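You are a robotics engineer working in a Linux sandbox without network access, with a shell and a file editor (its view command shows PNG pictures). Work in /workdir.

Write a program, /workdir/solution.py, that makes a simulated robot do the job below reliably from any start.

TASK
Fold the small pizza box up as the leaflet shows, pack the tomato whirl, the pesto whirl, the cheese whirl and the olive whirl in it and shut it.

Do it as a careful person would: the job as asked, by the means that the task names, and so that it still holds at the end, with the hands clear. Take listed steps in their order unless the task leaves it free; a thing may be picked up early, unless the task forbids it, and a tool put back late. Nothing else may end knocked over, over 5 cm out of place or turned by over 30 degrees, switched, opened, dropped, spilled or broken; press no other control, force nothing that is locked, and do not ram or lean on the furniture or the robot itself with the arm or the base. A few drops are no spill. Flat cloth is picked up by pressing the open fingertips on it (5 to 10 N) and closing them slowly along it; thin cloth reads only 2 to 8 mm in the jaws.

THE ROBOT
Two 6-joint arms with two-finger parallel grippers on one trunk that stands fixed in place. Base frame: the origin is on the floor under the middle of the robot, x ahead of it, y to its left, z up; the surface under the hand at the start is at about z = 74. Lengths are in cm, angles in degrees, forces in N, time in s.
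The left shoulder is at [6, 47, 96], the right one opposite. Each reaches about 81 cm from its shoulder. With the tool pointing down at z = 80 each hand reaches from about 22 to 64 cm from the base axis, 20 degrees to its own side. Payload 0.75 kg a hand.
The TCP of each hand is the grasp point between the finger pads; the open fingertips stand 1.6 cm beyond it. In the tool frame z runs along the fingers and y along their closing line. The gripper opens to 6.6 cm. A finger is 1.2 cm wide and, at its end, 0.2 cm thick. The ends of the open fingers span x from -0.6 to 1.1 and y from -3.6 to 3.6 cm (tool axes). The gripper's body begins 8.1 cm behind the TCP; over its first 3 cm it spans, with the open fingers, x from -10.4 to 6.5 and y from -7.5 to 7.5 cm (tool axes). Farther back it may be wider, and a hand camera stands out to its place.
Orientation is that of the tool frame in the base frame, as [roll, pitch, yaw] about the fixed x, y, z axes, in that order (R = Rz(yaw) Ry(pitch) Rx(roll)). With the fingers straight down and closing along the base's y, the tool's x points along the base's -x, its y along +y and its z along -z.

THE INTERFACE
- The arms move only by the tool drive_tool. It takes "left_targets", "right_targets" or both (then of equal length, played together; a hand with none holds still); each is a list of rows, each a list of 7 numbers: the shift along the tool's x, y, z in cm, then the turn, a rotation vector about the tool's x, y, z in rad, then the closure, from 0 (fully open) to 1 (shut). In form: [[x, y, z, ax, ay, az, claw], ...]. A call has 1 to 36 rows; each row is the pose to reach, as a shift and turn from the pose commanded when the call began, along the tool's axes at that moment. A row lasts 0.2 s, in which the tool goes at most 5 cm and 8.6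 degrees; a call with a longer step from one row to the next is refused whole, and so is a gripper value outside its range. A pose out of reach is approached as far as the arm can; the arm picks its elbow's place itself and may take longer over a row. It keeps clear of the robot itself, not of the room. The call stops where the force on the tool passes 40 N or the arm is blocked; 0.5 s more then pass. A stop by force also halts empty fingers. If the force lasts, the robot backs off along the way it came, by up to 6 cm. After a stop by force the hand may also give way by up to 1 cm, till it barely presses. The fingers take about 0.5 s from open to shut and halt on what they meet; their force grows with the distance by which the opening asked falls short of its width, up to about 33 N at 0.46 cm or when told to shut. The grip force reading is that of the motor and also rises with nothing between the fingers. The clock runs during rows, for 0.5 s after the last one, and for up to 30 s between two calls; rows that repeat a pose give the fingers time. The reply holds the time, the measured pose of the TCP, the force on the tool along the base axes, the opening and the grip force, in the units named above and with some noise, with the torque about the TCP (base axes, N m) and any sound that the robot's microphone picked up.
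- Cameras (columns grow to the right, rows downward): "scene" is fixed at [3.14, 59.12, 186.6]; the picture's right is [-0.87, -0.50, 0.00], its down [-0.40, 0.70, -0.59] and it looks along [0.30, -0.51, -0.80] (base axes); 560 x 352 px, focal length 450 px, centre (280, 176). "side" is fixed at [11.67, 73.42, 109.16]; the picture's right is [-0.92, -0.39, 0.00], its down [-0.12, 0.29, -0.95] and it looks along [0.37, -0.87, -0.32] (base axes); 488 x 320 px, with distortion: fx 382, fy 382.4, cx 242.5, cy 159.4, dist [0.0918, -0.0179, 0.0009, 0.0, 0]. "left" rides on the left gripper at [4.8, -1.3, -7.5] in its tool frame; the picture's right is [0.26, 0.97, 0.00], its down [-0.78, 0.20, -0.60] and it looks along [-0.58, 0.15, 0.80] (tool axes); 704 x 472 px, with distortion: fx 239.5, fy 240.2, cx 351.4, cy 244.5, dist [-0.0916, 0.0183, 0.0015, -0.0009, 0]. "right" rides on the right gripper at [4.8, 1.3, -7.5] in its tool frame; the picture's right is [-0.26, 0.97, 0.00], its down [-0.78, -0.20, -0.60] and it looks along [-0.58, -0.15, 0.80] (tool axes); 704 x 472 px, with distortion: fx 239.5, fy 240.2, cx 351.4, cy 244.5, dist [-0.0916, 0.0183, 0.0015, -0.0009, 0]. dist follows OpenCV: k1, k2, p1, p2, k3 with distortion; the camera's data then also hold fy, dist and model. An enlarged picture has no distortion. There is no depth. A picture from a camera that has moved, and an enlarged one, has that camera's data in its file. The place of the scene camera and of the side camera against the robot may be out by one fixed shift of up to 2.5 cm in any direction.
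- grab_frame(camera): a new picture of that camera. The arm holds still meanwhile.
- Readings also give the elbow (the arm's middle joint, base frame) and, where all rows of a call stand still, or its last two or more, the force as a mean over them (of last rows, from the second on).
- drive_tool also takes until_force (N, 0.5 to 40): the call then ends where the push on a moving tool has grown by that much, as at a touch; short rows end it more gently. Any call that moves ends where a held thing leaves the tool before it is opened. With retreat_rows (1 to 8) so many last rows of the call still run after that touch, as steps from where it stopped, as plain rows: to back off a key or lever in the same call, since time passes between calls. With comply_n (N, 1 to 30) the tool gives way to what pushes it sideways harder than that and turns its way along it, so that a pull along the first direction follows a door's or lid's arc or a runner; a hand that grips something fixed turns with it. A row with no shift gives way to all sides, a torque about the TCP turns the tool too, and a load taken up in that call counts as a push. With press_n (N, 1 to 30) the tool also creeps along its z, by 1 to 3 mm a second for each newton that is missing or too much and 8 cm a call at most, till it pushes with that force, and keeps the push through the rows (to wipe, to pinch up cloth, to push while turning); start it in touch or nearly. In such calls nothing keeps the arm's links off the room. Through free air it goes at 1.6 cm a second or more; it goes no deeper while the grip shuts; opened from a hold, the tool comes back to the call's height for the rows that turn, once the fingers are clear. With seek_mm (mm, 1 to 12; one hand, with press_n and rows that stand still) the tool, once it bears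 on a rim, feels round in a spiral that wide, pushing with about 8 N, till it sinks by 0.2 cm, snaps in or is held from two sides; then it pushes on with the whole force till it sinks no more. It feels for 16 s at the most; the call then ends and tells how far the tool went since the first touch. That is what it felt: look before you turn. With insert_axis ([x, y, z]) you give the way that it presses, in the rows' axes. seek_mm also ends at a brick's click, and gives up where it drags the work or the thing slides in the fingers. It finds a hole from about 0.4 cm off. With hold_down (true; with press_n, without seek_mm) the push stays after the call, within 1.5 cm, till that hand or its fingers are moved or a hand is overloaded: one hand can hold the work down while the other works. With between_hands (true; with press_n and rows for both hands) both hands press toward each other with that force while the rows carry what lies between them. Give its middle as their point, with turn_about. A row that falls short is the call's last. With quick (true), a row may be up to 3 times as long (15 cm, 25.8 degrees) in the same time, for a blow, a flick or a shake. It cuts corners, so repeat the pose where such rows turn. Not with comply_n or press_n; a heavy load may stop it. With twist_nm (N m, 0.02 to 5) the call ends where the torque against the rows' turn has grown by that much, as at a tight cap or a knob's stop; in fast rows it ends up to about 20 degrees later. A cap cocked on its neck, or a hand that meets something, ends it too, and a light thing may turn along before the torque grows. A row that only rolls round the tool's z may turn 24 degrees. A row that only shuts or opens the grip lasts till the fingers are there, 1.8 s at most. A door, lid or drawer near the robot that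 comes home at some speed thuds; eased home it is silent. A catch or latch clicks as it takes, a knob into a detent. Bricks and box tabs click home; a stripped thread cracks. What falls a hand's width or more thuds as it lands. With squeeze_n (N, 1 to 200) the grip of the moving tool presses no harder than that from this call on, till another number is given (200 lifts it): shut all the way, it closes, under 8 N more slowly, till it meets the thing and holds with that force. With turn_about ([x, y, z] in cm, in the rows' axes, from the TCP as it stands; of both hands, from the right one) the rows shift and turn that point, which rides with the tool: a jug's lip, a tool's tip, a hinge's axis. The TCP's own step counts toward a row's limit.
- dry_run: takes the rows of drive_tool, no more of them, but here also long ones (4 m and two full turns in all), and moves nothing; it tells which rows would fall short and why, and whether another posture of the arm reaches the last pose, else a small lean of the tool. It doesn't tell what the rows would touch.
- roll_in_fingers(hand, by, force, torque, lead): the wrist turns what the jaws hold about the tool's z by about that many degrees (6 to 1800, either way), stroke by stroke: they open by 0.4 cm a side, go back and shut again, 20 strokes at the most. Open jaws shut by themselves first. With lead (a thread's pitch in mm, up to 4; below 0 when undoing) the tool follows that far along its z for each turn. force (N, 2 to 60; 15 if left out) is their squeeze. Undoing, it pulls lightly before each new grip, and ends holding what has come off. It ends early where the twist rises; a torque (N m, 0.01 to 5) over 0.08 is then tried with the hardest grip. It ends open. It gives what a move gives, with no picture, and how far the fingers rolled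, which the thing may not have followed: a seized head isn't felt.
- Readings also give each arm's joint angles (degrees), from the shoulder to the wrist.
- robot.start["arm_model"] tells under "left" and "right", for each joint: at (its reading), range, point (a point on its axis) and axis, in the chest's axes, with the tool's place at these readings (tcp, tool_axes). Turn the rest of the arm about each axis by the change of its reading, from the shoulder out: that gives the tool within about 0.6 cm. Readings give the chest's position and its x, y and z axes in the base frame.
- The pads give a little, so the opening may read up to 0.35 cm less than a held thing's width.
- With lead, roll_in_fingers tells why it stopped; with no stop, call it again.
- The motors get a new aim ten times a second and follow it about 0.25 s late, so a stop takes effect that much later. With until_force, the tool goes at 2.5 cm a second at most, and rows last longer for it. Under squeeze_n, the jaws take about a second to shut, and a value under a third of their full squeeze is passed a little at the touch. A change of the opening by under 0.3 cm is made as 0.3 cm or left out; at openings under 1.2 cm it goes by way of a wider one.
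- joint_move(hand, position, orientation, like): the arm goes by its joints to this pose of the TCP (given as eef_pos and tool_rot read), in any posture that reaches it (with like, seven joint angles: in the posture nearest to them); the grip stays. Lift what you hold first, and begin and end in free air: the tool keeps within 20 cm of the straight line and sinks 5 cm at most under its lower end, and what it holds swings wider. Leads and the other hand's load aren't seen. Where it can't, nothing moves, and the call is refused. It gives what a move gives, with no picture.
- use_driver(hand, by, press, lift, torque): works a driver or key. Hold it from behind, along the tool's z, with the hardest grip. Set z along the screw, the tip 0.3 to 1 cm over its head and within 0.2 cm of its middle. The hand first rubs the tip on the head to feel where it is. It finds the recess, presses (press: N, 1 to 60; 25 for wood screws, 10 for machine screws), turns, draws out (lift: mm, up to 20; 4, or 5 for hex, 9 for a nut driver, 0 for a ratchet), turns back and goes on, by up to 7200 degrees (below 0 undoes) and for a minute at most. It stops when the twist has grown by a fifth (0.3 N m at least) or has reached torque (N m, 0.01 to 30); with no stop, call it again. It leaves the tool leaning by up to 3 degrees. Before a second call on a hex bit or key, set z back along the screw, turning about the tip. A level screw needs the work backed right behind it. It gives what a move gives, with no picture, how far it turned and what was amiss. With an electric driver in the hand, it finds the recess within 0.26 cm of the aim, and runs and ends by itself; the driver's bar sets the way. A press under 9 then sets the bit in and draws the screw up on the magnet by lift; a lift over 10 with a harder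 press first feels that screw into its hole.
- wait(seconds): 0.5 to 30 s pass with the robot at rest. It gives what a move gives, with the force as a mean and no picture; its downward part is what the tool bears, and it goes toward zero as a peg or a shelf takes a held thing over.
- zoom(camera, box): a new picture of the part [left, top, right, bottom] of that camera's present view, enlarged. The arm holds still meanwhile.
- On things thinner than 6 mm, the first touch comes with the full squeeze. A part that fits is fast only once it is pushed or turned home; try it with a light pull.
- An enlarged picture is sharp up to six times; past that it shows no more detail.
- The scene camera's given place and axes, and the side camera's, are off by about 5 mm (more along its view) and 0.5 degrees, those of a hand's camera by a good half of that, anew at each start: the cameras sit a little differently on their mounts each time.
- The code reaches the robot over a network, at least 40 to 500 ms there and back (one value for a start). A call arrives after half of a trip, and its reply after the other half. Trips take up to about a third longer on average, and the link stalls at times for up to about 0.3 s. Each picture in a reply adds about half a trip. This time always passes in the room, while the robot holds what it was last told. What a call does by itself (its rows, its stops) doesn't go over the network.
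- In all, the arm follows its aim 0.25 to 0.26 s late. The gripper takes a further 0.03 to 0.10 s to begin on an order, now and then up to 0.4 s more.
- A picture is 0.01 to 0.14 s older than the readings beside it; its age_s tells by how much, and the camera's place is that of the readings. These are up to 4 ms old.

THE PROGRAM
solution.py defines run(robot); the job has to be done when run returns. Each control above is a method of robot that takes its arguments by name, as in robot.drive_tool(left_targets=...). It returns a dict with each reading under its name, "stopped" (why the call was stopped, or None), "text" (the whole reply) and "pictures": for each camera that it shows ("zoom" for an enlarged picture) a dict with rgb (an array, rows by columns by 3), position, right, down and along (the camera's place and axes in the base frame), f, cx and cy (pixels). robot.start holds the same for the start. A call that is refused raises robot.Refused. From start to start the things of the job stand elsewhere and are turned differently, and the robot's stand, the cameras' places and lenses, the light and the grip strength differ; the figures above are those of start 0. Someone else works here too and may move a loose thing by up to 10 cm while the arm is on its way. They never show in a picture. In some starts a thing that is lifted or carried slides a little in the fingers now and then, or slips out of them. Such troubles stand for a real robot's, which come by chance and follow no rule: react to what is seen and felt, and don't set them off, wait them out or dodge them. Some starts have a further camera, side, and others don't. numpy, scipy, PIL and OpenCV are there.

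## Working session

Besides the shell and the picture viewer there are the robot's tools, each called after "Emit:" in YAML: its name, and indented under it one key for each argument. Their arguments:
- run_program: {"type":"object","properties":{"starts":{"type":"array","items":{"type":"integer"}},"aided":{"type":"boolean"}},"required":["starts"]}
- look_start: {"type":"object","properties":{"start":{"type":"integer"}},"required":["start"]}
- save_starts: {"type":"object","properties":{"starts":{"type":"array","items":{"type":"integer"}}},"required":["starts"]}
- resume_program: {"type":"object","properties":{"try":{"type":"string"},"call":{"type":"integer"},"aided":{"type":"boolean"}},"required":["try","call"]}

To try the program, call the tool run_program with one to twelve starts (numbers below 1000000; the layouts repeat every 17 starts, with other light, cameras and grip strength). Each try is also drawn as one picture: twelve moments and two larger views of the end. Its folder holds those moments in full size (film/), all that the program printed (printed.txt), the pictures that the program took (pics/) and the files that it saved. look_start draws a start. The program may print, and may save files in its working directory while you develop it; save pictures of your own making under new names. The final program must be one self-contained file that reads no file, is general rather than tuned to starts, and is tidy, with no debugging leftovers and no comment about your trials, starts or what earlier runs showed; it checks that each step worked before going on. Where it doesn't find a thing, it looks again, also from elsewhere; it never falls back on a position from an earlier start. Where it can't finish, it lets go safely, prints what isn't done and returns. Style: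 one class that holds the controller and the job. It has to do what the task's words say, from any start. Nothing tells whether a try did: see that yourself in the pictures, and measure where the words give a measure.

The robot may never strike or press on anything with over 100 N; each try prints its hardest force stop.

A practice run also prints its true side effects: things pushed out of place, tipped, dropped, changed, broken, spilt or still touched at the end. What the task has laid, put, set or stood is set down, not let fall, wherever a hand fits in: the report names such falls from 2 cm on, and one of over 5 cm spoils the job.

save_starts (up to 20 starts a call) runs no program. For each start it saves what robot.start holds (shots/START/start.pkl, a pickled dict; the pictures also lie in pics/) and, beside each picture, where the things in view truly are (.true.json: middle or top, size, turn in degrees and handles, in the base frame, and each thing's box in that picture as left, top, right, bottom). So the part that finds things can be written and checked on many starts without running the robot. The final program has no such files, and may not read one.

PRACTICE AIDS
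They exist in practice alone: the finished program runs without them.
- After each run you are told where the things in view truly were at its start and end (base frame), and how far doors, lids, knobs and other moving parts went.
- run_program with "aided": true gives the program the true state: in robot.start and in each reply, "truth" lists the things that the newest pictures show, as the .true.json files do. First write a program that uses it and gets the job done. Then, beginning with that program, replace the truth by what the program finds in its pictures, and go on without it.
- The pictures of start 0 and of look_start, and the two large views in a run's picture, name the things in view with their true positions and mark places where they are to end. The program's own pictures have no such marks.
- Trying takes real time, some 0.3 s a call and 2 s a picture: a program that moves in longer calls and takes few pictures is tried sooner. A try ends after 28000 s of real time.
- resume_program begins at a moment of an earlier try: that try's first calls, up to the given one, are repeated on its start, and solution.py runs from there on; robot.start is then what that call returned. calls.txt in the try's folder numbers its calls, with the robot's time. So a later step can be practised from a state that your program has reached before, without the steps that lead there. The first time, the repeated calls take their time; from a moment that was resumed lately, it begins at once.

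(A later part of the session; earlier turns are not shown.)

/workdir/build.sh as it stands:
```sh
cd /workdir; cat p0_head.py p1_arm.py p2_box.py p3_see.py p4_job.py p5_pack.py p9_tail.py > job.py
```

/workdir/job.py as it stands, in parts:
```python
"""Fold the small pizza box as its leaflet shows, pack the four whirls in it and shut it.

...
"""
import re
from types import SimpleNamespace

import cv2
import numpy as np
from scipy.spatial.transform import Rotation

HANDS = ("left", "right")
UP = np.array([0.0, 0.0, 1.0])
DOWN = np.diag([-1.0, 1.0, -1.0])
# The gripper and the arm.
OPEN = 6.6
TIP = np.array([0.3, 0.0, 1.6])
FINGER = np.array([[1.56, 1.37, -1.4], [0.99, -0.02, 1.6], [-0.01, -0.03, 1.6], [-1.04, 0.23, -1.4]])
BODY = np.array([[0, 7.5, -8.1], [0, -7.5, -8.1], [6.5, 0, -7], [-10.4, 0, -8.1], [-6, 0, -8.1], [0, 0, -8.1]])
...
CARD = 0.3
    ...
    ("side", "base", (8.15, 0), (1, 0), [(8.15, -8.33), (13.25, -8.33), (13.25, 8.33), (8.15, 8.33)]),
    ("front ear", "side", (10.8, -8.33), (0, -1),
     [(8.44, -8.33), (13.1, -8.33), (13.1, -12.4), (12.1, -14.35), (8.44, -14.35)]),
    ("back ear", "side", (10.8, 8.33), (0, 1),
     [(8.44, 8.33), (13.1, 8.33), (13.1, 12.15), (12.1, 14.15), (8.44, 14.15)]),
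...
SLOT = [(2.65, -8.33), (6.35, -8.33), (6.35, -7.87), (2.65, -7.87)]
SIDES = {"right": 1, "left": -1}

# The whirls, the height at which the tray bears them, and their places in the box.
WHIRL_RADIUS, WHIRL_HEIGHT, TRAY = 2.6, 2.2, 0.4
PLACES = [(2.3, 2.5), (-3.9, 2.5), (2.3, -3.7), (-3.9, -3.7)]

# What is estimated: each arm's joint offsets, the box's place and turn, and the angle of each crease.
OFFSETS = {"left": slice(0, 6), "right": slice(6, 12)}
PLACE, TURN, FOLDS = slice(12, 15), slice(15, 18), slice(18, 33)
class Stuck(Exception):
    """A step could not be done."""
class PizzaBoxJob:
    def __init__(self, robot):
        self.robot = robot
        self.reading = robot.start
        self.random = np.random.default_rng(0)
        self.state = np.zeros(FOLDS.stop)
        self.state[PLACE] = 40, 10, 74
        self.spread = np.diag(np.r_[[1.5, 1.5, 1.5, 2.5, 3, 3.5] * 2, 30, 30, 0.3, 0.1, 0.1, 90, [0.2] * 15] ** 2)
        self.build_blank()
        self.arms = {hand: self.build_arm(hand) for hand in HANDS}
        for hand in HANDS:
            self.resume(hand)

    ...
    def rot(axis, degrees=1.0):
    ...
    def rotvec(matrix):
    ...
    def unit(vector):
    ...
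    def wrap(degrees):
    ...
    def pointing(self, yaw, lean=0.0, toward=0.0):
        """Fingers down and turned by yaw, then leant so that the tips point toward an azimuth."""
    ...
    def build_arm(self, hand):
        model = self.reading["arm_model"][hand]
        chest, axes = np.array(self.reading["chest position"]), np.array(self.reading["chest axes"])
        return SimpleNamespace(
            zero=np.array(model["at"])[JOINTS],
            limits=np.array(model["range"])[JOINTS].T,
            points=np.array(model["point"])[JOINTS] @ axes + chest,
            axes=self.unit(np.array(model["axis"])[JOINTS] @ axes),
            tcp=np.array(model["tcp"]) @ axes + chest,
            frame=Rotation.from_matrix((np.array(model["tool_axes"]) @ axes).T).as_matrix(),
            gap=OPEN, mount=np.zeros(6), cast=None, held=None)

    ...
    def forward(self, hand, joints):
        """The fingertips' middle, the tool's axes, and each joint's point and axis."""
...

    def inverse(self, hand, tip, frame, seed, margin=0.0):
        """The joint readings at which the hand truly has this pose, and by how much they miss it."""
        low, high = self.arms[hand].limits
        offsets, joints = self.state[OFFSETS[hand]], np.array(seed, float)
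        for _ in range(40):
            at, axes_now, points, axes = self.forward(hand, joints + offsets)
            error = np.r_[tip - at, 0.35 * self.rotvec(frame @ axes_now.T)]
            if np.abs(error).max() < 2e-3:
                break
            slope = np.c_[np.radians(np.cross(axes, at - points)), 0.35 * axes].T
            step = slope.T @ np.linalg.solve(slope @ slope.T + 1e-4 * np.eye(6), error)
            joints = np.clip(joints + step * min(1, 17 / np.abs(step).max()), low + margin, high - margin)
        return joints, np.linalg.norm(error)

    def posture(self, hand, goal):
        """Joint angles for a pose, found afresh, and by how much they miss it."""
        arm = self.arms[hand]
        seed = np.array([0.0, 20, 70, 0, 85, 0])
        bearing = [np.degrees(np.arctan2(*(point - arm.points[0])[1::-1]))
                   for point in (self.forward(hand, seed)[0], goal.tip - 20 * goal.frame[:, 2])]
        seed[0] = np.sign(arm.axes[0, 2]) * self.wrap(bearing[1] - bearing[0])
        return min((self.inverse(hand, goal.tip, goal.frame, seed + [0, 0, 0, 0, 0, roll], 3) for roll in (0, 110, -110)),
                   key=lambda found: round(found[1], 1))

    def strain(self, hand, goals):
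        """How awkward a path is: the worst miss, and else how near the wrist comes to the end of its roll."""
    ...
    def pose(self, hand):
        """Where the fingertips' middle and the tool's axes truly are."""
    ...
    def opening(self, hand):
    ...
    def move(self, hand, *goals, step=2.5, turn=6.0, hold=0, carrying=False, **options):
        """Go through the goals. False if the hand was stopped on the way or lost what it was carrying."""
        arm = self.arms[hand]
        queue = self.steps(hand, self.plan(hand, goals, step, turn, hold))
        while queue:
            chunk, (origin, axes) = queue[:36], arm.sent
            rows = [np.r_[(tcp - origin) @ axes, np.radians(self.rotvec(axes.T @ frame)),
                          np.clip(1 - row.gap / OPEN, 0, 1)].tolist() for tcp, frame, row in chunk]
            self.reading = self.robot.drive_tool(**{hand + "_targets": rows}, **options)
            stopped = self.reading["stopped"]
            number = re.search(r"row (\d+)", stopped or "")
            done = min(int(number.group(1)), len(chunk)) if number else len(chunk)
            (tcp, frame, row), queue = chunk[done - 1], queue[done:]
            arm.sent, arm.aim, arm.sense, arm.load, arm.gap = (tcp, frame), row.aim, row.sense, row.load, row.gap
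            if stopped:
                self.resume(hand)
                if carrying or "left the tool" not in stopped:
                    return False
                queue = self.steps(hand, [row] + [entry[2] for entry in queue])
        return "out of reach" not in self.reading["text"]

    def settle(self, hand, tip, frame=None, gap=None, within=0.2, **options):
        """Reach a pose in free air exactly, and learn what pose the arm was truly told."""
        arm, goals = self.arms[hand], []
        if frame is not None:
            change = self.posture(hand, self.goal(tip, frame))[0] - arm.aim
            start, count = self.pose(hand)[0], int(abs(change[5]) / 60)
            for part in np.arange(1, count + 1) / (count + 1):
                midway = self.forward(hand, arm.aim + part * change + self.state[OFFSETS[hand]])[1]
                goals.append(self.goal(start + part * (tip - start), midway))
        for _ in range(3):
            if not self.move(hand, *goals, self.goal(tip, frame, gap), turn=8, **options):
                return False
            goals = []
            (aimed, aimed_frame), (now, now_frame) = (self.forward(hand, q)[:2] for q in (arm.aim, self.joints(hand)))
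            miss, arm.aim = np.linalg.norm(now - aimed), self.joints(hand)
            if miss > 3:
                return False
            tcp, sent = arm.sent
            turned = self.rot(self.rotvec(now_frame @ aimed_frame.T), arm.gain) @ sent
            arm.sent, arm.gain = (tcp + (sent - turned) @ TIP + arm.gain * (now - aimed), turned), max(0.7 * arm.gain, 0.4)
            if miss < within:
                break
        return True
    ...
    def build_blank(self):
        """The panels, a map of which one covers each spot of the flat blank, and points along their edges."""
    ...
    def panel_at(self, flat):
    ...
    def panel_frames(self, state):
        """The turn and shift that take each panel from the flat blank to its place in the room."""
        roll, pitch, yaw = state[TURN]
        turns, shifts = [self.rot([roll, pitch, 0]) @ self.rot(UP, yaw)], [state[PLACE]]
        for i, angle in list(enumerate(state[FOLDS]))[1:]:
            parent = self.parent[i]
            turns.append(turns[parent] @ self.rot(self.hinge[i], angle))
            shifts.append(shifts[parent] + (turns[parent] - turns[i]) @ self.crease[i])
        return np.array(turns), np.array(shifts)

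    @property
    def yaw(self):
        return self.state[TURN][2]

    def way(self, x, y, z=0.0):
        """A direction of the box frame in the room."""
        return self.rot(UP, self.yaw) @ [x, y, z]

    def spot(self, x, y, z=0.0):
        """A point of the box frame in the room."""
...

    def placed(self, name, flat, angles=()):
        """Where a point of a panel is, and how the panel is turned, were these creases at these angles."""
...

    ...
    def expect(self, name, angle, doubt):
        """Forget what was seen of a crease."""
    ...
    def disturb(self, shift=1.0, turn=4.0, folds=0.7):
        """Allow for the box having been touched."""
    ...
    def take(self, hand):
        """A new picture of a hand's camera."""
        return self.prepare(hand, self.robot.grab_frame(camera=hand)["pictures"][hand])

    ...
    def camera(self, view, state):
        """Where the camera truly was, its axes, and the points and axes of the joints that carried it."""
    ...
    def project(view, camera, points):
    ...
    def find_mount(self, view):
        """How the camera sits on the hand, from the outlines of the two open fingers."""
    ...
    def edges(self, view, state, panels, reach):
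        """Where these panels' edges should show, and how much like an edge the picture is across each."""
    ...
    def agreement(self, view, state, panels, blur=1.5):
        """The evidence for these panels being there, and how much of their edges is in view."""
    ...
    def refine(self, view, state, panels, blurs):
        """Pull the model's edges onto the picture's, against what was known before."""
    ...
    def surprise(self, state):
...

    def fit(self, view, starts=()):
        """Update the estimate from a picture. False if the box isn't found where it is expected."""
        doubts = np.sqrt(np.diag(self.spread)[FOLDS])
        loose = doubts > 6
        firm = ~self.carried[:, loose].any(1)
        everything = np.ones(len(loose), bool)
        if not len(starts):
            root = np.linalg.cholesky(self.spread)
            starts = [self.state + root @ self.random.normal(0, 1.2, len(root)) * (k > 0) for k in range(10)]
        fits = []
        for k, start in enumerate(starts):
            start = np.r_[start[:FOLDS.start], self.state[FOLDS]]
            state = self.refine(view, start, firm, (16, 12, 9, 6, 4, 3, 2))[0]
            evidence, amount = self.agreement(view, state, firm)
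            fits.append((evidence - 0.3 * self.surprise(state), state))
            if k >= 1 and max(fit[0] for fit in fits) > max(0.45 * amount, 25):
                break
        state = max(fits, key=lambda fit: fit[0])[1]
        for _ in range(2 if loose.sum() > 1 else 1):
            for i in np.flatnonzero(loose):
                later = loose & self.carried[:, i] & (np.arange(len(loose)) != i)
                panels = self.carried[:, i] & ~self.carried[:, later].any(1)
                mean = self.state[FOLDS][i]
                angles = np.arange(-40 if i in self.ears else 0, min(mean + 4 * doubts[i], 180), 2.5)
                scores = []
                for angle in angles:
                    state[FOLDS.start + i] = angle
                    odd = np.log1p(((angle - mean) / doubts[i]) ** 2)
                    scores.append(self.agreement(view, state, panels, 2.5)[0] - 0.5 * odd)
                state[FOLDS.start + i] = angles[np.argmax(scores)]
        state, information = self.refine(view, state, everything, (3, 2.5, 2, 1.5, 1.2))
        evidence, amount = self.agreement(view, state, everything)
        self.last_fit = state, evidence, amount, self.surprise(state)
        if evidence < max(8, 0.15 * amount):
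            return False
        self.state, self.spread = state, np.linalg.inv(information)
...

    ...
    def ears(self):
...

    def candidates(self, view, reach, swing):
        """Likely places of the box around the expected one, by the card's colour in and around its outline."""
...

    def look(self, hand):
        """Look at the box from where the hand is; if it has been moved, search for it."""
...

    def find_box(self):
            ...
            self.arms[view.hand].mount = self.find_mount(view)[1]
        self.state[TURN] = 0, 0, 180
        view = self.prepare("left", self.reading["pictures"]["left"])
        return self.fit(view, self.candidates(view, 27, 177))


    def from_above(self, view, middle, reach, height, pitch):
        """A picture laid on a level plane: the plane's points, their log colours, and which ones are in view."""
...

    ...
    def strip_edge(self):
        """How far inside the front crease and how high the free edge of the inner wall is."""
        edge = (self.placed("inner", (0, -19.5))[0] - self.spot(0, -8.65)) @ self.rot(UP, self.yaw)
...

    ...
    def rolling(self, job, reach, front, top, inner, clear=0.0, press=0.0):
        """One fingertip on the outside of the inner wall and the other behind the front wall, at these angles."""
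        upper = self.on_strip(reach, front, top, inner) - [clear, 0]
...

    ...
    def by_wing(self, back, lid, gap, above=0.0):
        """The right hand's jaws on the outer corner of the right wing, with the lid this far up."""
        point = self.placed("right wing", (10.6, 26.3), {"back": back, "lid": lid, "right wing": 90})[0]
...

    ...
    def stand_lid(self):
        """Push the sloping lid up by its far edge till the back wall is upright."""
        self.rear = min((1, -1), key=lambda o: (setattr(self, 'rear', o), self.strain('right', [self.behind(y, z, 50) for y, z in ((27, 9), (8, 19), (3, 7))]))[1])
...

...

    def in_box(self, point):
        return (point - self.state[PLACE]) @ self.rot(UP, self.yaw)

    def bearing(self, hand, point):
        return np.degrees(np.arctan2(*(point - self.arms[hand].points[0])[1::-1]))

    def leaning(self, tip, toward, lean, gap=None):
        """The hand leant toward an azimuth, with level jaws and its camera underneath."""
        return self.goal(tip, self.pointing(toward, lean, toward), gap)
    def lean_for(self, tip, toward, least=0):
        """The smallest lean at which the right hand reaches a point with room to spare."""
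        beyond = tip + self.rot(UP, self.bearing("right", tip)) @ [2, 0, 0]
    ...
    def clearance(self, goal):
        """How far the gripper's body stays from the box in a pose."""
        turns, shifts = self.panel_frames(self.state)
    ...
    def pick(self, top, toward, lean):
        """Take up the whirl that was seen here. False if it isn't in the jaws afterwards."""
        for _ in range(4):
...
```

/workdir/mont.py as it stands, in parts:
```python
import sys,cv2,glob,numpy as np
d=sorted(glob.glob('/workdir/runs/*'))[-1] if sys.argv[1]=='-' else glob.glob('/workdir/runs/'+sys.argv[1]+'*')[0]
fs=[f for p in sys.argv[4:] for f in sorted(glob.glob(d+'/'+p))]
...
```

```bash
cd /workdir && python3 - <<'EOF'
import re
s=open('p0_head.py').read()
s=s.replace('''OPEN = 6.6
''','''OPEN, HAND, REACH = 6.6, 21.6, 58.5
PARKING = {"left": (34, 36, 96), "right": (32, -28, 98)}
''')
s=s.replace('''SIDES = {"right": 1, "left": -1}
''','''SIDES = {"right": 1, "left": -1}

# The strip that becomes the front wall, and its shapes: flat, curled, raised, half up, sprung open and rolled in.
STRIP = ("front", "top", "inner")
SHAPES = [(0, 2, 2), (0, 10, 10), (12, 22, 12), (26, 30, 13), (42, 30, 13), (51, 47, 63), (90, 82, 98)]
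''')
s=s.replace('''        self.reading = robot.start
''','''        self.reading = robot.start
        self.table, self.tray, self.clicks = None, None, 0
''')
open('p0_head.py','w').write(s)

s=open('p1_arm.py').read()
s=s.replace('''    def inverse(self, hand, tip, frame, seed, margin=0.0):
        """The joint readings at which the hand truly has this pose, and by how much they miss it."""
        low, high = self.arms[hand].limits
        offsets, joints = self.state[OFFSETS[hand]], np.array(seed, float)
''','''    def eased(self, hand, tip, frame):
        """The tool's axes, leant about the fingertips as far as it takes to keep the wrist in reach."""
        line = tip - self.arms[hand].points[1]
        length = np.linalg.norm(line)
        most = np.arccos(np.clip((length ** 2 + HAND ** 2 - REACH ** 2) / (2 * length * HAND), -1, 1))
        lean = np.degrees(np.arccos(frame[:, 2] @ line / length) - most)
        return self.rot(self.unit(np.cross(frame[:, 2], line)), max(lean, 0)) @ frame

    def inverse(self, hand, tip, frame, seed, margin=0.0):
        """The joint readings at which the hand truly has this pose, and by how much they miss it."""
        low, high = self.arms[hand].limits
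        offsets, joints, frame = self.state[OFFSETS[hand]], np.array(seed, float), self.eased(hand, tip, frame)
''')
s=s.replace('goal.tip - 20 * goal.frame[:, 2])]','goal.tip - HAND * goal.frame[:, 2])]')
s=s.replace('''            stopped = self.reading["stopped"]
''','''            stopped = self.reading["stopped"]
            self.clicks += self.reading["text"].count("click")
''')
i=s.index('    def settle(')
s=s[:i]+'''    def go(self, hand, *goals, **options):
        if not self.move(hand, *goals, **options):
            raise Stuck(f"the {hand} hand was stopped")

    def settle(self, hand, goal, within=0.2):
        """Reach a pose in free air exactly, and learn what pose the arm was truly told."""
        arm, goals = self.arms[hand], []
        change = self.posture(hand, goal)[0] - arm.aim
        start, count = self.pose(hand)[0], int(abs(change[5]) / 60)
        for part in np.arange(1, count + 1) / (count + 1):
            midway = self.forward(hand, arm.aim + part * change + self.state[OFFSETS[hand]])[1]
            goals.append(self.goal(start + part * (goal.tip - start), midway))
        for _ in range(3):
            self.go(hand, *goals, self.goal(goal.tip, goal.frame, goal.gap), turn=8)
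            goals = []
            (aimed, aimed_frame), (now, now_frame) = (self.forward(hand, q)[:2] for q in (arm.aim, self.joints(hand)))
            miss, arm.aim = np.linalg.norm(now - aimed), self.joints(hand)
            if miss > 3:
                raise Stuck(f"the {hand} hand is held back")
            tcp, sent = arm.sent
            turned = self.rot(self.rotvec(now_frame @ aimed_frame.T), arm.gain) @ sent
            arm.sent = tcp + (sent - turned) @ TIP + arm.gain * (now - aimed), turned
            arm.gain = max(0.7 * arm.gain, 0.4)
            if miss < within:
                break

    def travel(self, hand, goal, within=0.6):
        """Go to a pose in free air, over whatever part of the box is in the way."""
        tip, card = self.pose(hand)[0], self.outline()
        near = np.linalg.norm((card[:, None] - np.linspace(tip, goal.tip, 12))[..., :2], axis=2).min(1) < 7
        clear = card[near, 2].max(initial=0) + 2.5
        if np.linalg.norm(goal.tip - tip) > 4:
            if tip[2] < clear - 0.5:
                self.go(hand, self.goal(np.r_[tip[:2], clear]))
            if goal.tip[2] < clear - 0.5:
                self.settle(hand, self.goal(np.r_[goal.tip[:2], clear], goal.frame, goal.gap), 3)
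        self.settle(hand, goal, within)

    def lift(self, hand, height=10):
        self.go(hand, self.goal(), self.goal(self.pose(hand)[0] + height * UP))

    def park(self, hand):
        place = np.array(PARKING[hand], float)
        if np.linalg.norm(self.pose(hand)[0] - place) > 3:
            self.travel(hand, self.goal(place, DOWN, OPEN), 3)

    def back_off(self, hand):
        """Open the jaws and draw the hand back along its fingers."""
        tip, frame = self.pose(hand)
        self.arms[hand].gap = self.opening(hand)
        if tip[2] < self.outline()[:, 2].max() + 3:
            self.move(hand, self.goal(gap=min(self.opening(hand) + 2, OPEN), rest=3),
                      self.goal(self.pose(hand)[0] - 7 * frame[:, 2]), step=1.5, squeeze_n=200)

'''
open('p1_arm.py','w').write(s)

s=open('p2_box.py').read()
s=s.replace('''    @property
    def yaw(self):''','''    def outline(self):
        """Points along the edges of all panels, in the room."""
        turns, shifts = self.panel_frames(self.state)
        return np.einsum("nij,nj->ni", turns[self.rim.panel], self.rim.point) + shifts[self.rim.panel]

    @property
    def yaw(self):''')
s=s.replace('''    def placed(self, name''','''    def in_box(self, point):
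        """A point of the room in the box frame."""
        return (point - self.state[PLACE]) @ self.rot(UP, self.yaw)

    def placed(self, name''')
s=s.rstrip('\n')+'\n\n'
open('p2_box.py','w').write(s)

s=open('p3_see.py').read()
i=s.index('    def fit(self'); j=s.index('    def candidates(')
s=s[:i]+'''    def fit(self, view, starts=()):
        """The state that best explains a picture, how sure it is, and the evidence for it."""
        doubts = np.sqrt(np.diag(self.spread)[FOLDS])
        loose = doubts > 6
        firm = ~self.carried[:, loose].any(1)
        everything = np.ones(len(loose), bool)
        if not len(starts):
            root = np.linalg.cholesky(self.spread)
            starts = [self.state + root @ self.random.normal(0, 1.2, len(root)) * (k > 0) for k in range(8)]
        fits = []
        for k, start in enumerate(starts):
            start = np.r_[start[:FOLDS.start], self.state[FOLDS]]
            state = self.refine(view, start, firm, (16, 12, 9, 6, 4, 3, 2))[0]
            evidence, amount = self.agreement(view, state, firm)
            fits.append((evidence - 0.3 * self.surprise(state), state))
            if k >= 1 and max(fit[0] for fit in fits) > max(0.45 * amount, 25):
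                break
        state = max(fits, key=lambda fit: fit[0])[1]
        for _ in range(2 if loose.sum() > 1 else 1):
            for i in np.flatnonzero(loose):
                later = loose & self.carried[:, i] & (np.arange(len(loose)) != i)
                panels = self.carried[:, i] & ~self.carried[:, later].any(1)
                mean = self.state[FOLDS][i]
                angles = np.arange(min(mean - 3 * doubts[i], 0), min(mean + 4 * doubts[i], 180), 2.5)
                scores = []
                for angle in angles:
                    state[FOLDS.start + i] = angle
                    odd = np.log1p(((angle - mean) / doubts[i]) ** 2)
                    scores.append(self.agreement(view, state, panels, 2.5)[0] - 0.5 * odd)
                state[FOLDS.start + i] = angles[np.argmax(scores)]
        state, information = self.refine(view, state, everything, (3, 2.5, 2, 1.5, 1.2))
        evidence, amount = self.agreement(view, state, everything)
        return SimpleNamespace(state=state, spread=np.linalg.inv(information), evidence=evidence, amount=amount)

'''+s[j:]
i=s.index('    def look(self'); j=s.index('    def from_above(')
s=s[:i]+'''    def locate(self, view, shapes=(), reach=12, swing=36):
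        """Update the estimate from a picture, trying these shapes of the strip. False if the box isn't found."""
        self.spread[OFFSETS[view.hand], OFFSETS[view.hand]] += np.diag([0.1, 0.1, 0.15, 0.3, 0.3, 0.2]) ** 2
        self.disturb(0.05, 0.2, 0.1)
        fits = []
        for shape in shapes or [()]:
            for name, angle in zip(STRIP, shape):
                self.expect(name, angle, 5.5)
            fits.append(self.fit(view))
        best = max(fits, key=lambda fit: fit.evidence)
        if best.evidence < max(0.35 * best.amount, 15):
            known = self.spread.copy()
            self.disturb(0.7 * reach, 0.6 * swing)
            moved = self.fit(view, self.candidates(view, reach, swing))
            best, self.spread = moved if moved.evidence > best.evidence + 6 else best, known
        if best.evidence < max(0.15 * best.amount, 8):
            return False
        self.state, self.spread = best.state, best.spread
        return True

    def look(self, hand, shapes=()):
        if not self.locate(self.take(hand), shapes):
            raise Stuck("the box isn't where it was expected")

    def overlook(self, hand, x, y):
        """A picture from high above a point, with the camera looking nearly straight down."""
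        self.travel(hand, self.goal(np.array([x, y, self.state[PLACE][2] + 25]), self.pointing(0, 25, 180), OPEN), 3)
        return self.take(hand)

    def find_box(self):
        """Look for the box from one place after another, and give the picture that shows it."""
        for x, y in ((36, 14), (44, 24), (32, 28), (44, 6)):
            view = self.overlook("left", x, y)
            if self.locate(view, reach=27, swing=177):
                return view
        raise Stuck("the box isn't to be seen")

    def find_table(self, views):
        """The edges of the table around the blank, as outward normals and distances from the origin."""
        points = []
        for view in views:
            plane, logs, shown = self.from_above(view, self.state[PLACE], 40, self.state[PLACE][2], 0.5)
            top = (logs[..., 0] - logs[..., 2] - self.arms[view.hand].cast < -0.15) & shown
            top = cv2.morphologyEx(top.astype(np.uint8), cv2.MORPH_OPEN, np.ones((5, 5)))
            blank = cv2.dilate((self.panel_at(self.in_box(plane)) >= 0).astype(np.uint8), np.ones((7, 7)))
            patches = cv2.connectedComponents(top | blank)[1]
            points.append(plane[(patches == patches[80, 80]) & (top > 0)])
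        self.table = ConvexHull(np.vstack(points + [self.outline()])[:, :2]).equations

    def find_things(self):
        """Calibrate both cameras, and find the blank, the table and the tray."""
        for hand in HANDS:
            self.arms[hand].mount = self.find_mount(self.take(hand))[1]
        first = self.take("left")
        self.locate(first, reach=27, swing=177)
        self.tray = np.mean([whirl.top for whirl in self.loose_whirls(len(PLACES))], 0)
        self.find_table([first, self.find_box()])

'''+s[j:]
s=s.replace('self.state[TURN] = 0, 0, 180\n','')
s=s.rstrip('\n')+'\n\n'
open('p3_see.py','w').write(s)
s=open('p0_head.py').read()
s=s.replace('from scipy.spatial.transform','from scipy.spatial import ConvexHull\nfrom scipy.spatial.transform')
s=s.replace('self.state[PLACE] = 40, 10, 74','self.state[PLACE], self.state[TURN] = (40, 10, 74), (0, 0, 180)')
open('p0_head.py','w').write(s)
EOF
cat > p4_job.py <<'EOF'
    # ------------------------------------------------------------------ placing the box

    def facing(self, hand):
        """The azimuth from this hand's end of the box toward the other."""
        return self.yaw + (90 if hand == "left" else -90)

    def hover(self, hand, place, shapes=()):
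        """Bring the hand over a pose that depends on the box, look, and correct till it is there."""
        for _ in range(4):
            self.travel(hand, place())
            self.look(hand, shapes)
            if np.linalg.norm(place().tip - self.pose(hand)[0]) < 1.5:
                return

    def carried_to(self, places, points):
        """Points that go with the box, were it at each of these places (x, y, yaw)."""
        x, y, z = self.in_box(np.array(points)).T
        moved = places[:, :1] + 1j * places[:, 1:2] + (x + 1j * y) * np.exp(1j * np.radians(places[:, 2:]))
        return np.stack(np.broadcast_arrays(moved.real, moved.imag, z + self.state[PLACE][2]), -1)

    def slack(self, places, work):
        """For each place of the box, the least room that it and these poses of the hands have to spare."""
        level = self.state[PLACE][2]
        card = self.carried_to(places, self.outline()[::12])
        borne = [self.spot(x, y) for x in (-7, 7) for y in (-7, 7)]
        margins = [60.5 - card[..., 0], np.linalg.norm(card - self.tray, axis=2) - 13]
        for hand, goals in work.items():
            tips = [goal.tip + sign * OPEN / 2 * goal.frame[:, 1] for goal in goals for sign in (1, -1)]
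            wrists = self.carried_to(places, [goal.tip - HAND * goal.frame[:, 2] for goal in goals])
            reach = np.linalg.norm(wrists - self.arms[hand].points[1], axis=2)
            margins += [REACH - reach, reach - 28, self.carried_to(places, tips)[..., 0] - 23]
            borne += [tip for tip in tips if tip[2] < level + 1.5]
        margins.append(-(self.carried_to(places, borne)[..., :2] @ self.table[:, :2].T + self.table[:, 2]).max(2))
        return np.hstack(margins).min(1)

    def arrange(self, home, **work):
        """Move the box, if need be, to where the hands can take up these poses; an idle hand is parked."""
        grid = np.stack(np.meshgrid(np.arange(28, 49), np.arange(0, 27), np.arange(156, 235, 6)), -1).reshape(-1, 3)
        places = np.vstack([[*self.state[PLACE][:2], self.yaw], grid])
        scores = (np.minimum(self.slack(places, work), 2) - 0.1 * np.linalg.norm(places[:, :2] - home, axis=1)
                  - 0.06 * np.abs(self.wrap(places[:, 2] - 180)))
        if scores[0] < scores.max() - 1:
            self.park("right")
            self.bring(places[scores.argmax()])
        for hand in HANDS:
            if hand not in work:
                self.park(hand)

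    def bring(self, place):
        """Slide the box to a place (x, y, yaw): by a wall if one stands, else under the fingertips."""
        walls = [wall for wall in ("front", "right side", "left side") if self.angle(wall) > 60]
        ends = np.array([[*self.state[PLACE][:2], self.yaw], place])
        wall = max(walls, default=None,
                   key=lambda wall: min(self.slack(ends, {"left": [self.on_wall(wall, 0)]}).sum(), 0) + (wall == "front"))
        for _ in range(2 if wall else 7):
            self.hover("left", lambda: self.on_wall(wall, OPEN, 12) if wall else self.on_base(8))
            shift, turn = np.r_[place[:2] - self.state[PLACE][:2], 0], self.wrap(place[2] - self.yaw)
            if np.linalg.norm(shift) < 1.5 and abs(turn) < 5:
                return
            if wall:
                self.pull(wall, shift, turn)
            else:
                part = min(1.4, 7 / (np.linalg.norm(shift) + 0.1), 25 / (abs(turn) + 0.1))
                self.drag(part * shift, part * turn)
        self.look("left")

    def displace(self, shift, turn):
        self.state[PLACE] += shift
        self.state[TURN.stop - 1] += turn

    def on_base(self, height, press=0.0):
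        return self.goal(self.spot(0, 0, height), self.pointing(self.facing("left")), OPEN, -press * UP)

    def drag(self, shift, turn):
        """Press the left fingertips on the base and slide it; it follows them only in part."""
        self.settle("left", self.on_base(1.2))
        self.go("left", self.on_base(CARD), self.on_base(CARD, 10), step=0.5)
        self.displace(shift, turn)
        self.move("left", self.on_base(CARD, 10), step=0.7, turn=3)
        self.lift("left", 8)
        self.displace(-0.35 * shift, -0.35 * turn)
        self.disturb(0.5 + 0.2 * np.linalg.norm(shift), 3 + 0.3 * abs(turn))

    def on_wall(self, wall, gap, height=2.5):
        """The left hand's jaws round the finished front wall or a side wall."""
        if wall == "front":
            return self.goal(self.spot(0, -8.28, height), self.pointing(self.yaw + 180), gap)
        out = SIDES[wall.split()[0]] * (8.15 + 3 / np.tan(np.radians(self.angle(wall))))
        return self.goal(self.spot(out, -2, height), self.pointing(self.facing("left")), gap)

    def pull(self, wall, shift, turn):
        """Take a wall in the left hand's jaws and slide the box by it."""
        self.settle("left", self.on_wall(wall, 3.5, 6.5))
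        self.go("left", self.on_wall(wall, 3.5), step=1)
        self.go("left", self.goal(gap=0), hold=4, squeeze_n=10)
        goals = []
        for _ in range(6):
            self.displace(shift / 6, turn / 6)
            goals.append(self.on_wall(wall, 0))
        self.disturb(0.5 + 0.05 * np.linalg.norm(shift), 3 + 0.1 * abs(turn))
        self.go("left", *goals, step=1, turn=3, hold=2)
        self.go("left", self.on_wall(wall, 3.5), self.goal(rest=2), self.on_wall(wall, OPEN, 12), squeeze_n=200)

    def pinning(self, hand, y, height=CARD, press=0.0, rest=0):
        frame = self.pointing(self.yaw + 90, 30, self.facing(hand))
        return self.goal(self.spot(0, y, height), frame, OPEN, -press * UP, rest=rest)

    def pin(self, hand, y):
        """Hold the blank down on its middle line with the open fingertips."""
        self.hover(hand, lambda: self.pinning(hand, y, 10))
        self.settle(hand, self.pinning(hand, y, 1.5))
        self.go(hand, self.pinning(hand, y, press=1, rest=2), self.pinning(hand, y, press=12), step=0.5)

    # ------------------------------------------------------------------ sides, wings and flap

    @staticmethod
    def job(hand, panel, at, outer, width=0.0):
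        """A hand at work on a panel: the place on its crease, which finger is outside, and the panel's width."""
        return SimpleNamespace(hand=hand, panel=panel, at=at, outer=outer, width=width)

    def jaws(self, job, inside, roll, width, height=CARD, press=0.0, gap=None, rest=0):
        """The hand astride a crease: one fingertip this far inside it, and rolled about that tip."""
        inward = -self.way(*self.outward[self.index[job.panel]])
        toward = np.degrees(np.arctan2(inward[1], inward[0]))
        across = -inward * np.cos(np.radians(roll)) + UP * np.sin(np.radians(roll))
        tip = self.spot(*job.at, height) + inside * inward + width / 2 * across
        return self.goal(tip, self.pointing(toward + 90 * job.outer, -roll, toward), width if gap is None else gap,
                         -press * UP, -job.outer * width / 2 * (roll > -4), rest)

    def span(self, job, inside, angle, roll):
        """The opening at which the outer finger touches the panel."""
        angle, roll, radius = np.radians(angle), np.radians(roll), np.linspace(0, job.width, 60)
        x = -radius * np.cos(angle) - CARD / 2 * np.sin(angle) - inside
        z = radius * np.sin(angle) - CARD / 2 * (1 + np.cos(angle))
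        across, up = z * np.sin(roll) - x * np.cos(roll), x * np.sin(roll) + z * np.cos(roll)
        return across[up >= 0].max() if (up >= 0).any() else across[-1]

    def prise(self, job, most, press=14):
        """Raise a flat or low panel: pinch its edge against a fingertip on its neighbour and roll the hand."""
        hand, angle = job.hand, np.radians(self.angle(job.panel))
        edge, rise = job.width * np.cos(angle), max(job.width * np.sin(angle) - CARD / 2, 0)
        inside, flat = OPEN - edge, rise < 0.8
        if flat:
            above = self.jaws(job, inside - 0.6, -7, OPEN, 1.8)
            inside, roll = inside + 0.6, 3
            landing = [self.jaws(job, inside - 1.2, -7, OPEN, 0.8, 3, rest=1),
                       self.jaws(job, inside, -7, OPEN, 0.8, 2, rest=1), self.jaws(job, inside, -4.5, OPEN, 0.5, press)]
            pinch = [self.jaws(job, inside, tilt, OPEN, max(CARD, -0.115 * tilt), press, gap)
                     for tilt, gap in zip(np.linspace(-4.5, roll, 12), np.linspace(OPEN, OPEN - 1.3, 12))]
        else:
            above, roll = self.jaws(job, inside - 0.5, 0, OPEN, 1.6), 0
            landing = [self.jaws(job, inside - 0.5, 0, OPEN, 0.6), self.jaws(job, inside, 0, OPEN, 0.6),
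                       self.jaws(job, inside, 0, OPEN, press=1, rest=1), self.jaws(job, inside, 0, OPEN, press=press)]
            pinch = [self.jaws(job, inside, 0, OPEN, press=press, gap=OPEN - 2, rest=3)]
        self.settle(hand, above)
        held = self.move(hand, *landing, step=0.4, turn=2) and self.move(hand, *pinch, hold=2, squeeze_n=8)
        width, reached = self.opening(hand), 0
        inside, reach = inside - (OPEN - width) / 2, width - edge
        held = held and (width > OPEN - 1.2 or not flat)
        self.arms[hand].gap = width - 0.5
        for rolls in np.linspace(roll, most, 7)[1:].reshape(3, 2) if held else ():
            goals = []
            for roll in rolls:
                along = min(rise + reach * np.sin(np.radians(roll)), job.width)
                width = np.sqrt(job.width ** 2 - along ** 2) + reach * np.cos(np.radians(roll))
                goals.append(self.jaws(job, inside, roll, width, press=press, gap=width - 0.5))
            reached = roll + np.degrees(np.arcsin(along / job.width))
            held = self.move(hand, *goals, turn=3, carrying=True)
            if not held or (flat and self.opening(hand) < width - 0.45):
                break
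        self.let_go(job, inside, roll)
        return reached

    def bend(self, job, target, most):
        """Fold a steep panel over: one fingertip holds its neighbour down while the other closes on it."""
        hand, angle = job.hand, self.angle(job.panel)
        inside = min(OPEN - job.width * np.cos(np.radians(angle)) - 0.6, job.width + 0.3)
        self.settle(hand, self.jaws(job, inside, 0, OPEN, 1.5))
        self.go(hand, self.jaws(job, inside, 0, OPEN, press=1, rest=2), self.jaws(job, inside, 0, OPEN, press=12), step=0.5)
        for angles in np.linspace(angle, target, 16).reshape(4, 4):
            rolls = np.clip(0.8 * (angles - max(angle, 65)), 0, most)
            goals = [self.jaws(job, inside, roll, self.span(job, inside, bent, roll), press=np.interp(bent, (80, 130), (12, 18)))
                     for bent, roll in zip(angles, rolls)]
            if not self.move(hand, *goals, turn=4, squeeze_n=200):
                break
        self.let_go(job, inside, rolls[-1])

    def let_go(self, job, inside, roll):
        """Open the jaws about the inner fingertip, so that the panel springs back freely, and lift the hand."""
        self.arms[job.hand].gap = self.opening(job.hand)
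        for press in (10, 2, 0):
            if self.move(job.hand, self.jaws(job, inside, 0.6 * roll, OPEN, press=press),
                         self.jaws(job, inside, 0.3 * roll, OPEN, press=0.4 * press),
                         self.jaws(job, inside, 0.1 * roll, OPEN, 0.8), self.jaws(job, inside, 0, OPEN, 7),
                         step=1.5, turn=4, squeeze_n=200):
                return
        raise Stuck(f"the {job.hand} hand is caught")

    def fold_poses(self, *jobs):
        return [self.jaws(job, OPEN - job.width, roll, OPEN) for job in jobs for roll in (-7, 20, 44)]

    def fold(self, job, home, rest, target, most):
        """Crease a panel that lies beside a flat one, in stages, till it stays at about the angle of rest."""
        bends = 0
        for _ in range(12):
            self.arrange(home, **{job.hand: self.fold_poses(job)})
            self.hover(job.hand, lambda: self.jaws(job, 1.5, 0, OPEN, 9))
            angle = self.angle(job.panel)
            if angle >= rest + 5 - 5 * min(bends, 3):
                return
            if angle < 50:
                reached = self.prise(job, 41 if angle < 12 else 32 if angle < 22 else 46)
            else:
                reached = min(target, 135) if angle < 58 else target
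                self.bend(job, reached, most)
                bends += reached == target
            self.expect(job.panel, (max(0.6 * reached - 8, angle) + angle) / 2, 15)
            self.disturb()
        raise Stuck(f"the {job.panel} doesn't stay up")

    def fold_sides(self):
        jobs = [self.job("left", f"{side} side", (8.15 * sign, -2), -sign, 5.1) for side, sign in SIDES.items()]
        self.arrange((40, 17), left=self.fold_poses(*jobs))
        here = np.array([[*self.state[PLACE][:2], self.yaw]])
        for job in sorted(jobs, key=lambda job: -min(self.slack(here, {"left": self.fold_poses(job)})[0], 1)):
            self.fold(job, (40, 17), 73, 146, 40)

    def fold_wings(self):
        for side, sign in SIDES.items():
            self.fold(self.job("right", f"{side} wing", (7.7 * sign, 24), sign, 4.3), (38, 14), 86, 172, 30)

    def fold_flap(self):
        self.fold(self.job("right", "flap", (0, 30.05), -1, 4.3), (38, 14), 60, 135, 30)

    # ------------------------------------------------------------------ the ears

    def fork(self, side, end, flip, angle, gap, lift=0.0, wall=86):
        """The jaws round an ear from above, with the ear and its side wall at these angles."""
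        name, y = f"{side} {end} ear", 12.6 if end == "back" else -12.6
        point = self.placed(name, (SIDES[side] * 10.6, y), {name: angle, f"{side} side": wall})[0]
        across = flip * self.placed(name, (0, 0), {name: angle, f"{side} side": 90})[1][:, 2]
        return self.goal(point + lift * UP, np.c_[np.cross(UP, across), across, -UP], gap)

    def fold_ear(self, side, end, target):
        """Take an ear between the left hand's fingers and turn it well past square."""
        name, rest = f"{side} {end} ear", 0.6 * (target - 12)
        flip = min((1, -1), key=lambda flip: self.strain(
            "left", [self.fork(side, end, flip, angle, 0) for angle in (0, 50, 100, 150)]))
        self.expect(name, self.angle(name), 7)
        for _ in range(4):
            self.hover("left", lambda: self.fork(side, end, flip, self.angle(name), OPEN, 8))
            first, wall = self.angle(name), self.angle(f"{side} side")
            if first > 62:
                return
            self.settle("left", self.fork(side, end, flip, first, 4, 4.5, wall))
            self.go("left", self.fork(side, end, flip, first, 4, 0, wall), self.fork(side, end, flip, first, 0.6), step=1, hold=3)
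            self.go("left", *[self.fork(side, end, flip, angle, 0.6) for angle in np.linspace(first, target, 18)], hold=2)
            self.go("left", *[self.fork(side, end, flip, angle, 0.6) for angle in np.linspace(target, rest, 8)],
                    self.fork(side, end, flip, rest, 2.5), self.goal(rest=2), self.fork(side, end, flip, rest, 2.5, 8))
            self.expect(name, rest - 6, 15)
            self.disturb(0.3, 1, 3)
        raise Stuck(f"the {name} doesn't stay in")

    def fold_ears(self, end):
        forks = [self.fork(side, end, 1, angle, 0) for side in SIDES for angle in (0, 70, 150)]
        self.arrange((38, 17), left=forks, right=[self.pinning("right", 24)])
        self.travel("left", self.fork("right", "front", 1, 0, OPEN, 8), 3) if end == "back" and False else None
        self.pin("right", 24)
        for side in SIDES:
            self.fold_ear(side, end, 152 if end == "front" else 156)
        self.lift("right")

    def round_corner(self, side, angle, flip, height=3.2):
        """One fingertip outside the side wall and the other behind its back ear, with the ear at this angle."""
        sign, sine, cosine = SIDES[side], np.sin(np.radians(angle)), np.cos(np.radians(angle))
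        room = np.interp(angle, (60, 80, 105, 170), (1.1, 1.0, 0.25, 0.15))
        anvil = self.spot(sign * (8.15 + room), np.interp(angle, (60, 150), (6.6, 4.2)), height)
        pusher = self.spot(sign * (8.15 - 4.1 * sine + room * cosine), 8.33 + 4.1 * cosine + room * sine, height)
        across = flip * self.unit(pusher - anvil)
        return self.goal((anvil + pusher) / 2, np.c_[np.cross(UP, across), across, -UP],
                         min(np.linalg.norm(pusher - anvil), OPEN))

    def square_ear(self, side):
        """Squeeze a back ear flat against its side wall, so that it stays square."""
        name = f"{side} back ear"
        for pinches in range(4):
            self.arrange((38, 18), left=[self.round_corner(side, angle, 1) for angle in (65, 170)])
            flip = min((1, -1), key=lambda flip: self.strain("left", [self.round_corner(side, angle, flip) for angle in (65, 170)]))
            self.hover("left", lambda: self.round_corner(side, 62, flip, 12))
            if pinches and self.angle(name) > 90 - 4 * pinches:
                return
            first = np.clip(self.angle(name) - 15, 55, 70)
            self.settle("left", self.round_corner(side, first, flip, 6.5))
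            self.go("left", self.round_corner(side, first, flip), step=1)
            goals = [self.round_corner(side, angle, flip) for angle in np.linspace(first, 178, 16)]
            self.move("left", *goals, hold=2)
            self.go("left", *goals[::-2], goals[0], self.round_corner(side, first, flip, 12))
            self.expect(name, 90, 8)
            self.disturb(2, 4)
        raise Stuck(f"the {name} doesn't stay square")

    def square_ears(self):
        for side in SIDES:
            self.square_ear(side)

    # ------------------------------------------------------------------ the front wall

    def outer_tip(self, inside, height, roll, width=OPEN, push=(0, 0), rest=0):
        """The left hand astride the front crease, placed by its outer fingertip, which pushes inward and down."""
        goal = self.jaws(self.job("left", "front", (0, -8.65), 1), inside + width * np.cos(np.radians(roll)), roll, width,
                         height - width * np.sin(np.radians(roll)), rest=rest)
        goal.finger, goal.push = width / 2, self.way(0, push[0], -push[1])
        return goal

    def astride(self, inner, outer, press=0.0, rest=0):
        """The left hand with its two fingertips at these places, each given as (inside the front crease, height)."""
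        inward, up = np.subtract(inner, outer)
        goal = self.outer_tip(*outer, -np.degrees(np.arctan2(up, inward)), np.hypot(inward, up), (0, press), rest)
        goal.finger = 0
        return goal

    def on_strip(self, reach, *angles):
        """A place on the outside of the inner wall, as (inside the front crease, height), at these angles."""
        point, turn = self.placed("inner", (0, -14.5 - reach), zip(STRIP, angles))
        return self.in_box(point - CARD / 2 * turn[:, 2])[1:] + [8.65, 0]

    def look_at_strip(self, shapes):
        self.hover("left", lambda: self.outer_tip(-7, 12, -25), shapes)

    def curl_strip(self):
        """Lift the flat strip's edge off the table with a fingertip that bears hard on it."""
        self.settle("left", self.outer_tip(-11.7, 1.2, -6))
        self.go("left", self.outer_tip(-11.7, 0, -6, push=(0, 6), rest=1), self.outer_tip(-10.85, 0, -6, push=(14, 5), rest=1), step=0.4)
        goals = []
        for angle in np.radians(np.linspace(5, 55, 8)):
            slant = max(angle - 0.25, 0)
            goals.append(self.outer_tip(-5.5 - 5.35 * np.cos(angle), 5.35 * np.sin(angle), -6,
                                        push=(15 * np.cos(slant), 15 * np.sin(slant))))
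        self.move("left", *goals, step=0.7)
        self.go("left", self.outer_tip(-11.7, 4.5, -6), self.outer_tip(-11.7, 8, -6))

    def raise_strip(self):
        """Take the strip's raised edge up on the outer finger's pad."""
        inside, height = self.on_strip(5)
        low = max(height - 1.5, 0)
        self.settle("left", self.outer_tip(inside - 1.2, height + 1, -10))
        path = [(inside - 1.2, low), (inside + 0.9, low), (-9.3, 2), (-8.2, 4), (-6.5, 5.6), (-4.5, 6.8), (-2.5, 7.6),
                (-0.5, 7.8), (1, 7.5)]
        self.move("left", *[self.outer_tip(*point, -10) for point in path], step=0.6)
        self.go("left", self.outer_tip(-4, 9, -10), self.outer_tip(-8, 10, -10), self.outer_tip(-9, 14, -10))

    def push_front(self):
        """Push the front wall upright once, so that it stays half raised."""
        def behind_wall(angle, clear=0.0):
            sine, cosine = np.sin(np.radians(angle)), np.cos(np.radians(angle))
            return self.outer_tip(-4 * cosine - CARD / 2 * sine - clear, 4 * sine, -25)

        first = self.angle("front")
        self.settle("left", self.outer_tip(*(self.on_strip(5) + [-2, 1]), -25))
        self.go("left", behind_wall(first, 2.5), step=1.5)
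        self.move("left", *[behind_wall(angle) for angle in np.linspace(first, 92, 5)], step=0.6, hold=2)
        self.go("left", behind_wall(60), behind_wall(45, 1), self.outer_tip(-7, 12, -25), step=1.5)

    def stand_front(self):
        """Work the strip up off the table in stages while the right hand holds the base down."""
        poses = [self.outer_tip(-11.7, 0, -6), self.outer_tip(1, 7.5, -10), self.outer_tip(0, 4, -25)]
        self.arrange((38, 16), left=poses, right=[self.pinning("right", 4.5)])
        self.look_at_strip(SHAPES)
        self.pin("right", 4.5)
        curled = False
        for _ in range(10):
            if self.angle("front") > 34:
                return self.lift("right")
            if self.angle("front") > 17:
                self.push_front()
            elif curled or self.on_strip(5)[1] > 1:
                self.raise_strip()
                curled = False
            else:
                self.curl_strip()
                curled = True
            self.disturb(0.3, 1, 2)
            self.look_at_strip(SHAPES[:5])
        raise Stuck("the front wall doesn't come up")

    def on_back_ears(self, height, gap, press=0.0):
        """The right hand leant far over, with the flanks of its fingers across both back ears."""
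        frame = self.pointing(self.yaw - 90, 60, self.yaw - 90)
        along = 8.33 + 4.3 * np.cos(np.radians(self.angle("left back ear", "right back ear") / 2))
        return self.goal(self.spot(0, along, height) - frame @ [1.7, 0, -5.3], frame, gap, -press * UP)

    def hold_sides(self):
        """Keep both side walls upright, and the box in its place, by pressing the back ears down."""
        self.hover("right", lambda: self.on_back_ears(13, OPEN))
        self.settle("right", self.on_back_ears(7.2, OPEN))
        for height, gap, press in ((5.8, OPEN, 2), (5.7, OPEN, 10), (5.4, 5.6, 13), (5.1, 4.7, 15), (4.9, 4.0, 15)):
            self.go("right", self.on_back_ears(height, gap, press), step=0.4, hold=2)
        for side in SIDES:
            self.expect(f"{side} side", 90, 3)
            self.expect(f"{side} front ear", self.angle(f"{side} front ear") + 5, 5)
        self.disturb(0.3, 1)

    def rolling(self, reach, front, top, inner, clear=0.0, press=0.0):
        """One fingertip on the outside of the inner wall and the other behind the front wall, at these angles."""
        upper = self.on_strip(reach, front, top, inner) - [clear, 0]
        height = min(3.6 * np.sin(np.radians(front)), upper[1])
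        inside = min(-height / np.tan(np.radians(front)) - 0.2, upper[0] - 0.47 * (upper[1] - height))
        return self.astride(upper, (inside, height), press)

    def roll_strip(self):
        """Push the inner wall over with one finger, prop the front wall with the other, and pinch them together."""
        job, now = self.job("left", "front", (0, -8.65), 1), [self.angle(name) for name in STRIP]
        start = self.rolling(2.5, *now, 2)
        self.settle("left", self.goal(start.tip + 3 * UP, start.frame, start.gap))
        stages = ((2.5, (0, 0, 0), 0), (2.5, (55, 45, 0), 0), (2.5, (75, 55, 0), 0), (2.5, (88, 60, 0), 1),
                  (2.6, (90, 78, 0), 3), (2.7, (90, 92, 18), 4), (3, (90, 92, 35), 4), (3.4, (90, 92, 52), 3))
        path = [self.rolling(reach, *np.maximum(angles, now), 0, press) for reach, angles, press in stages]
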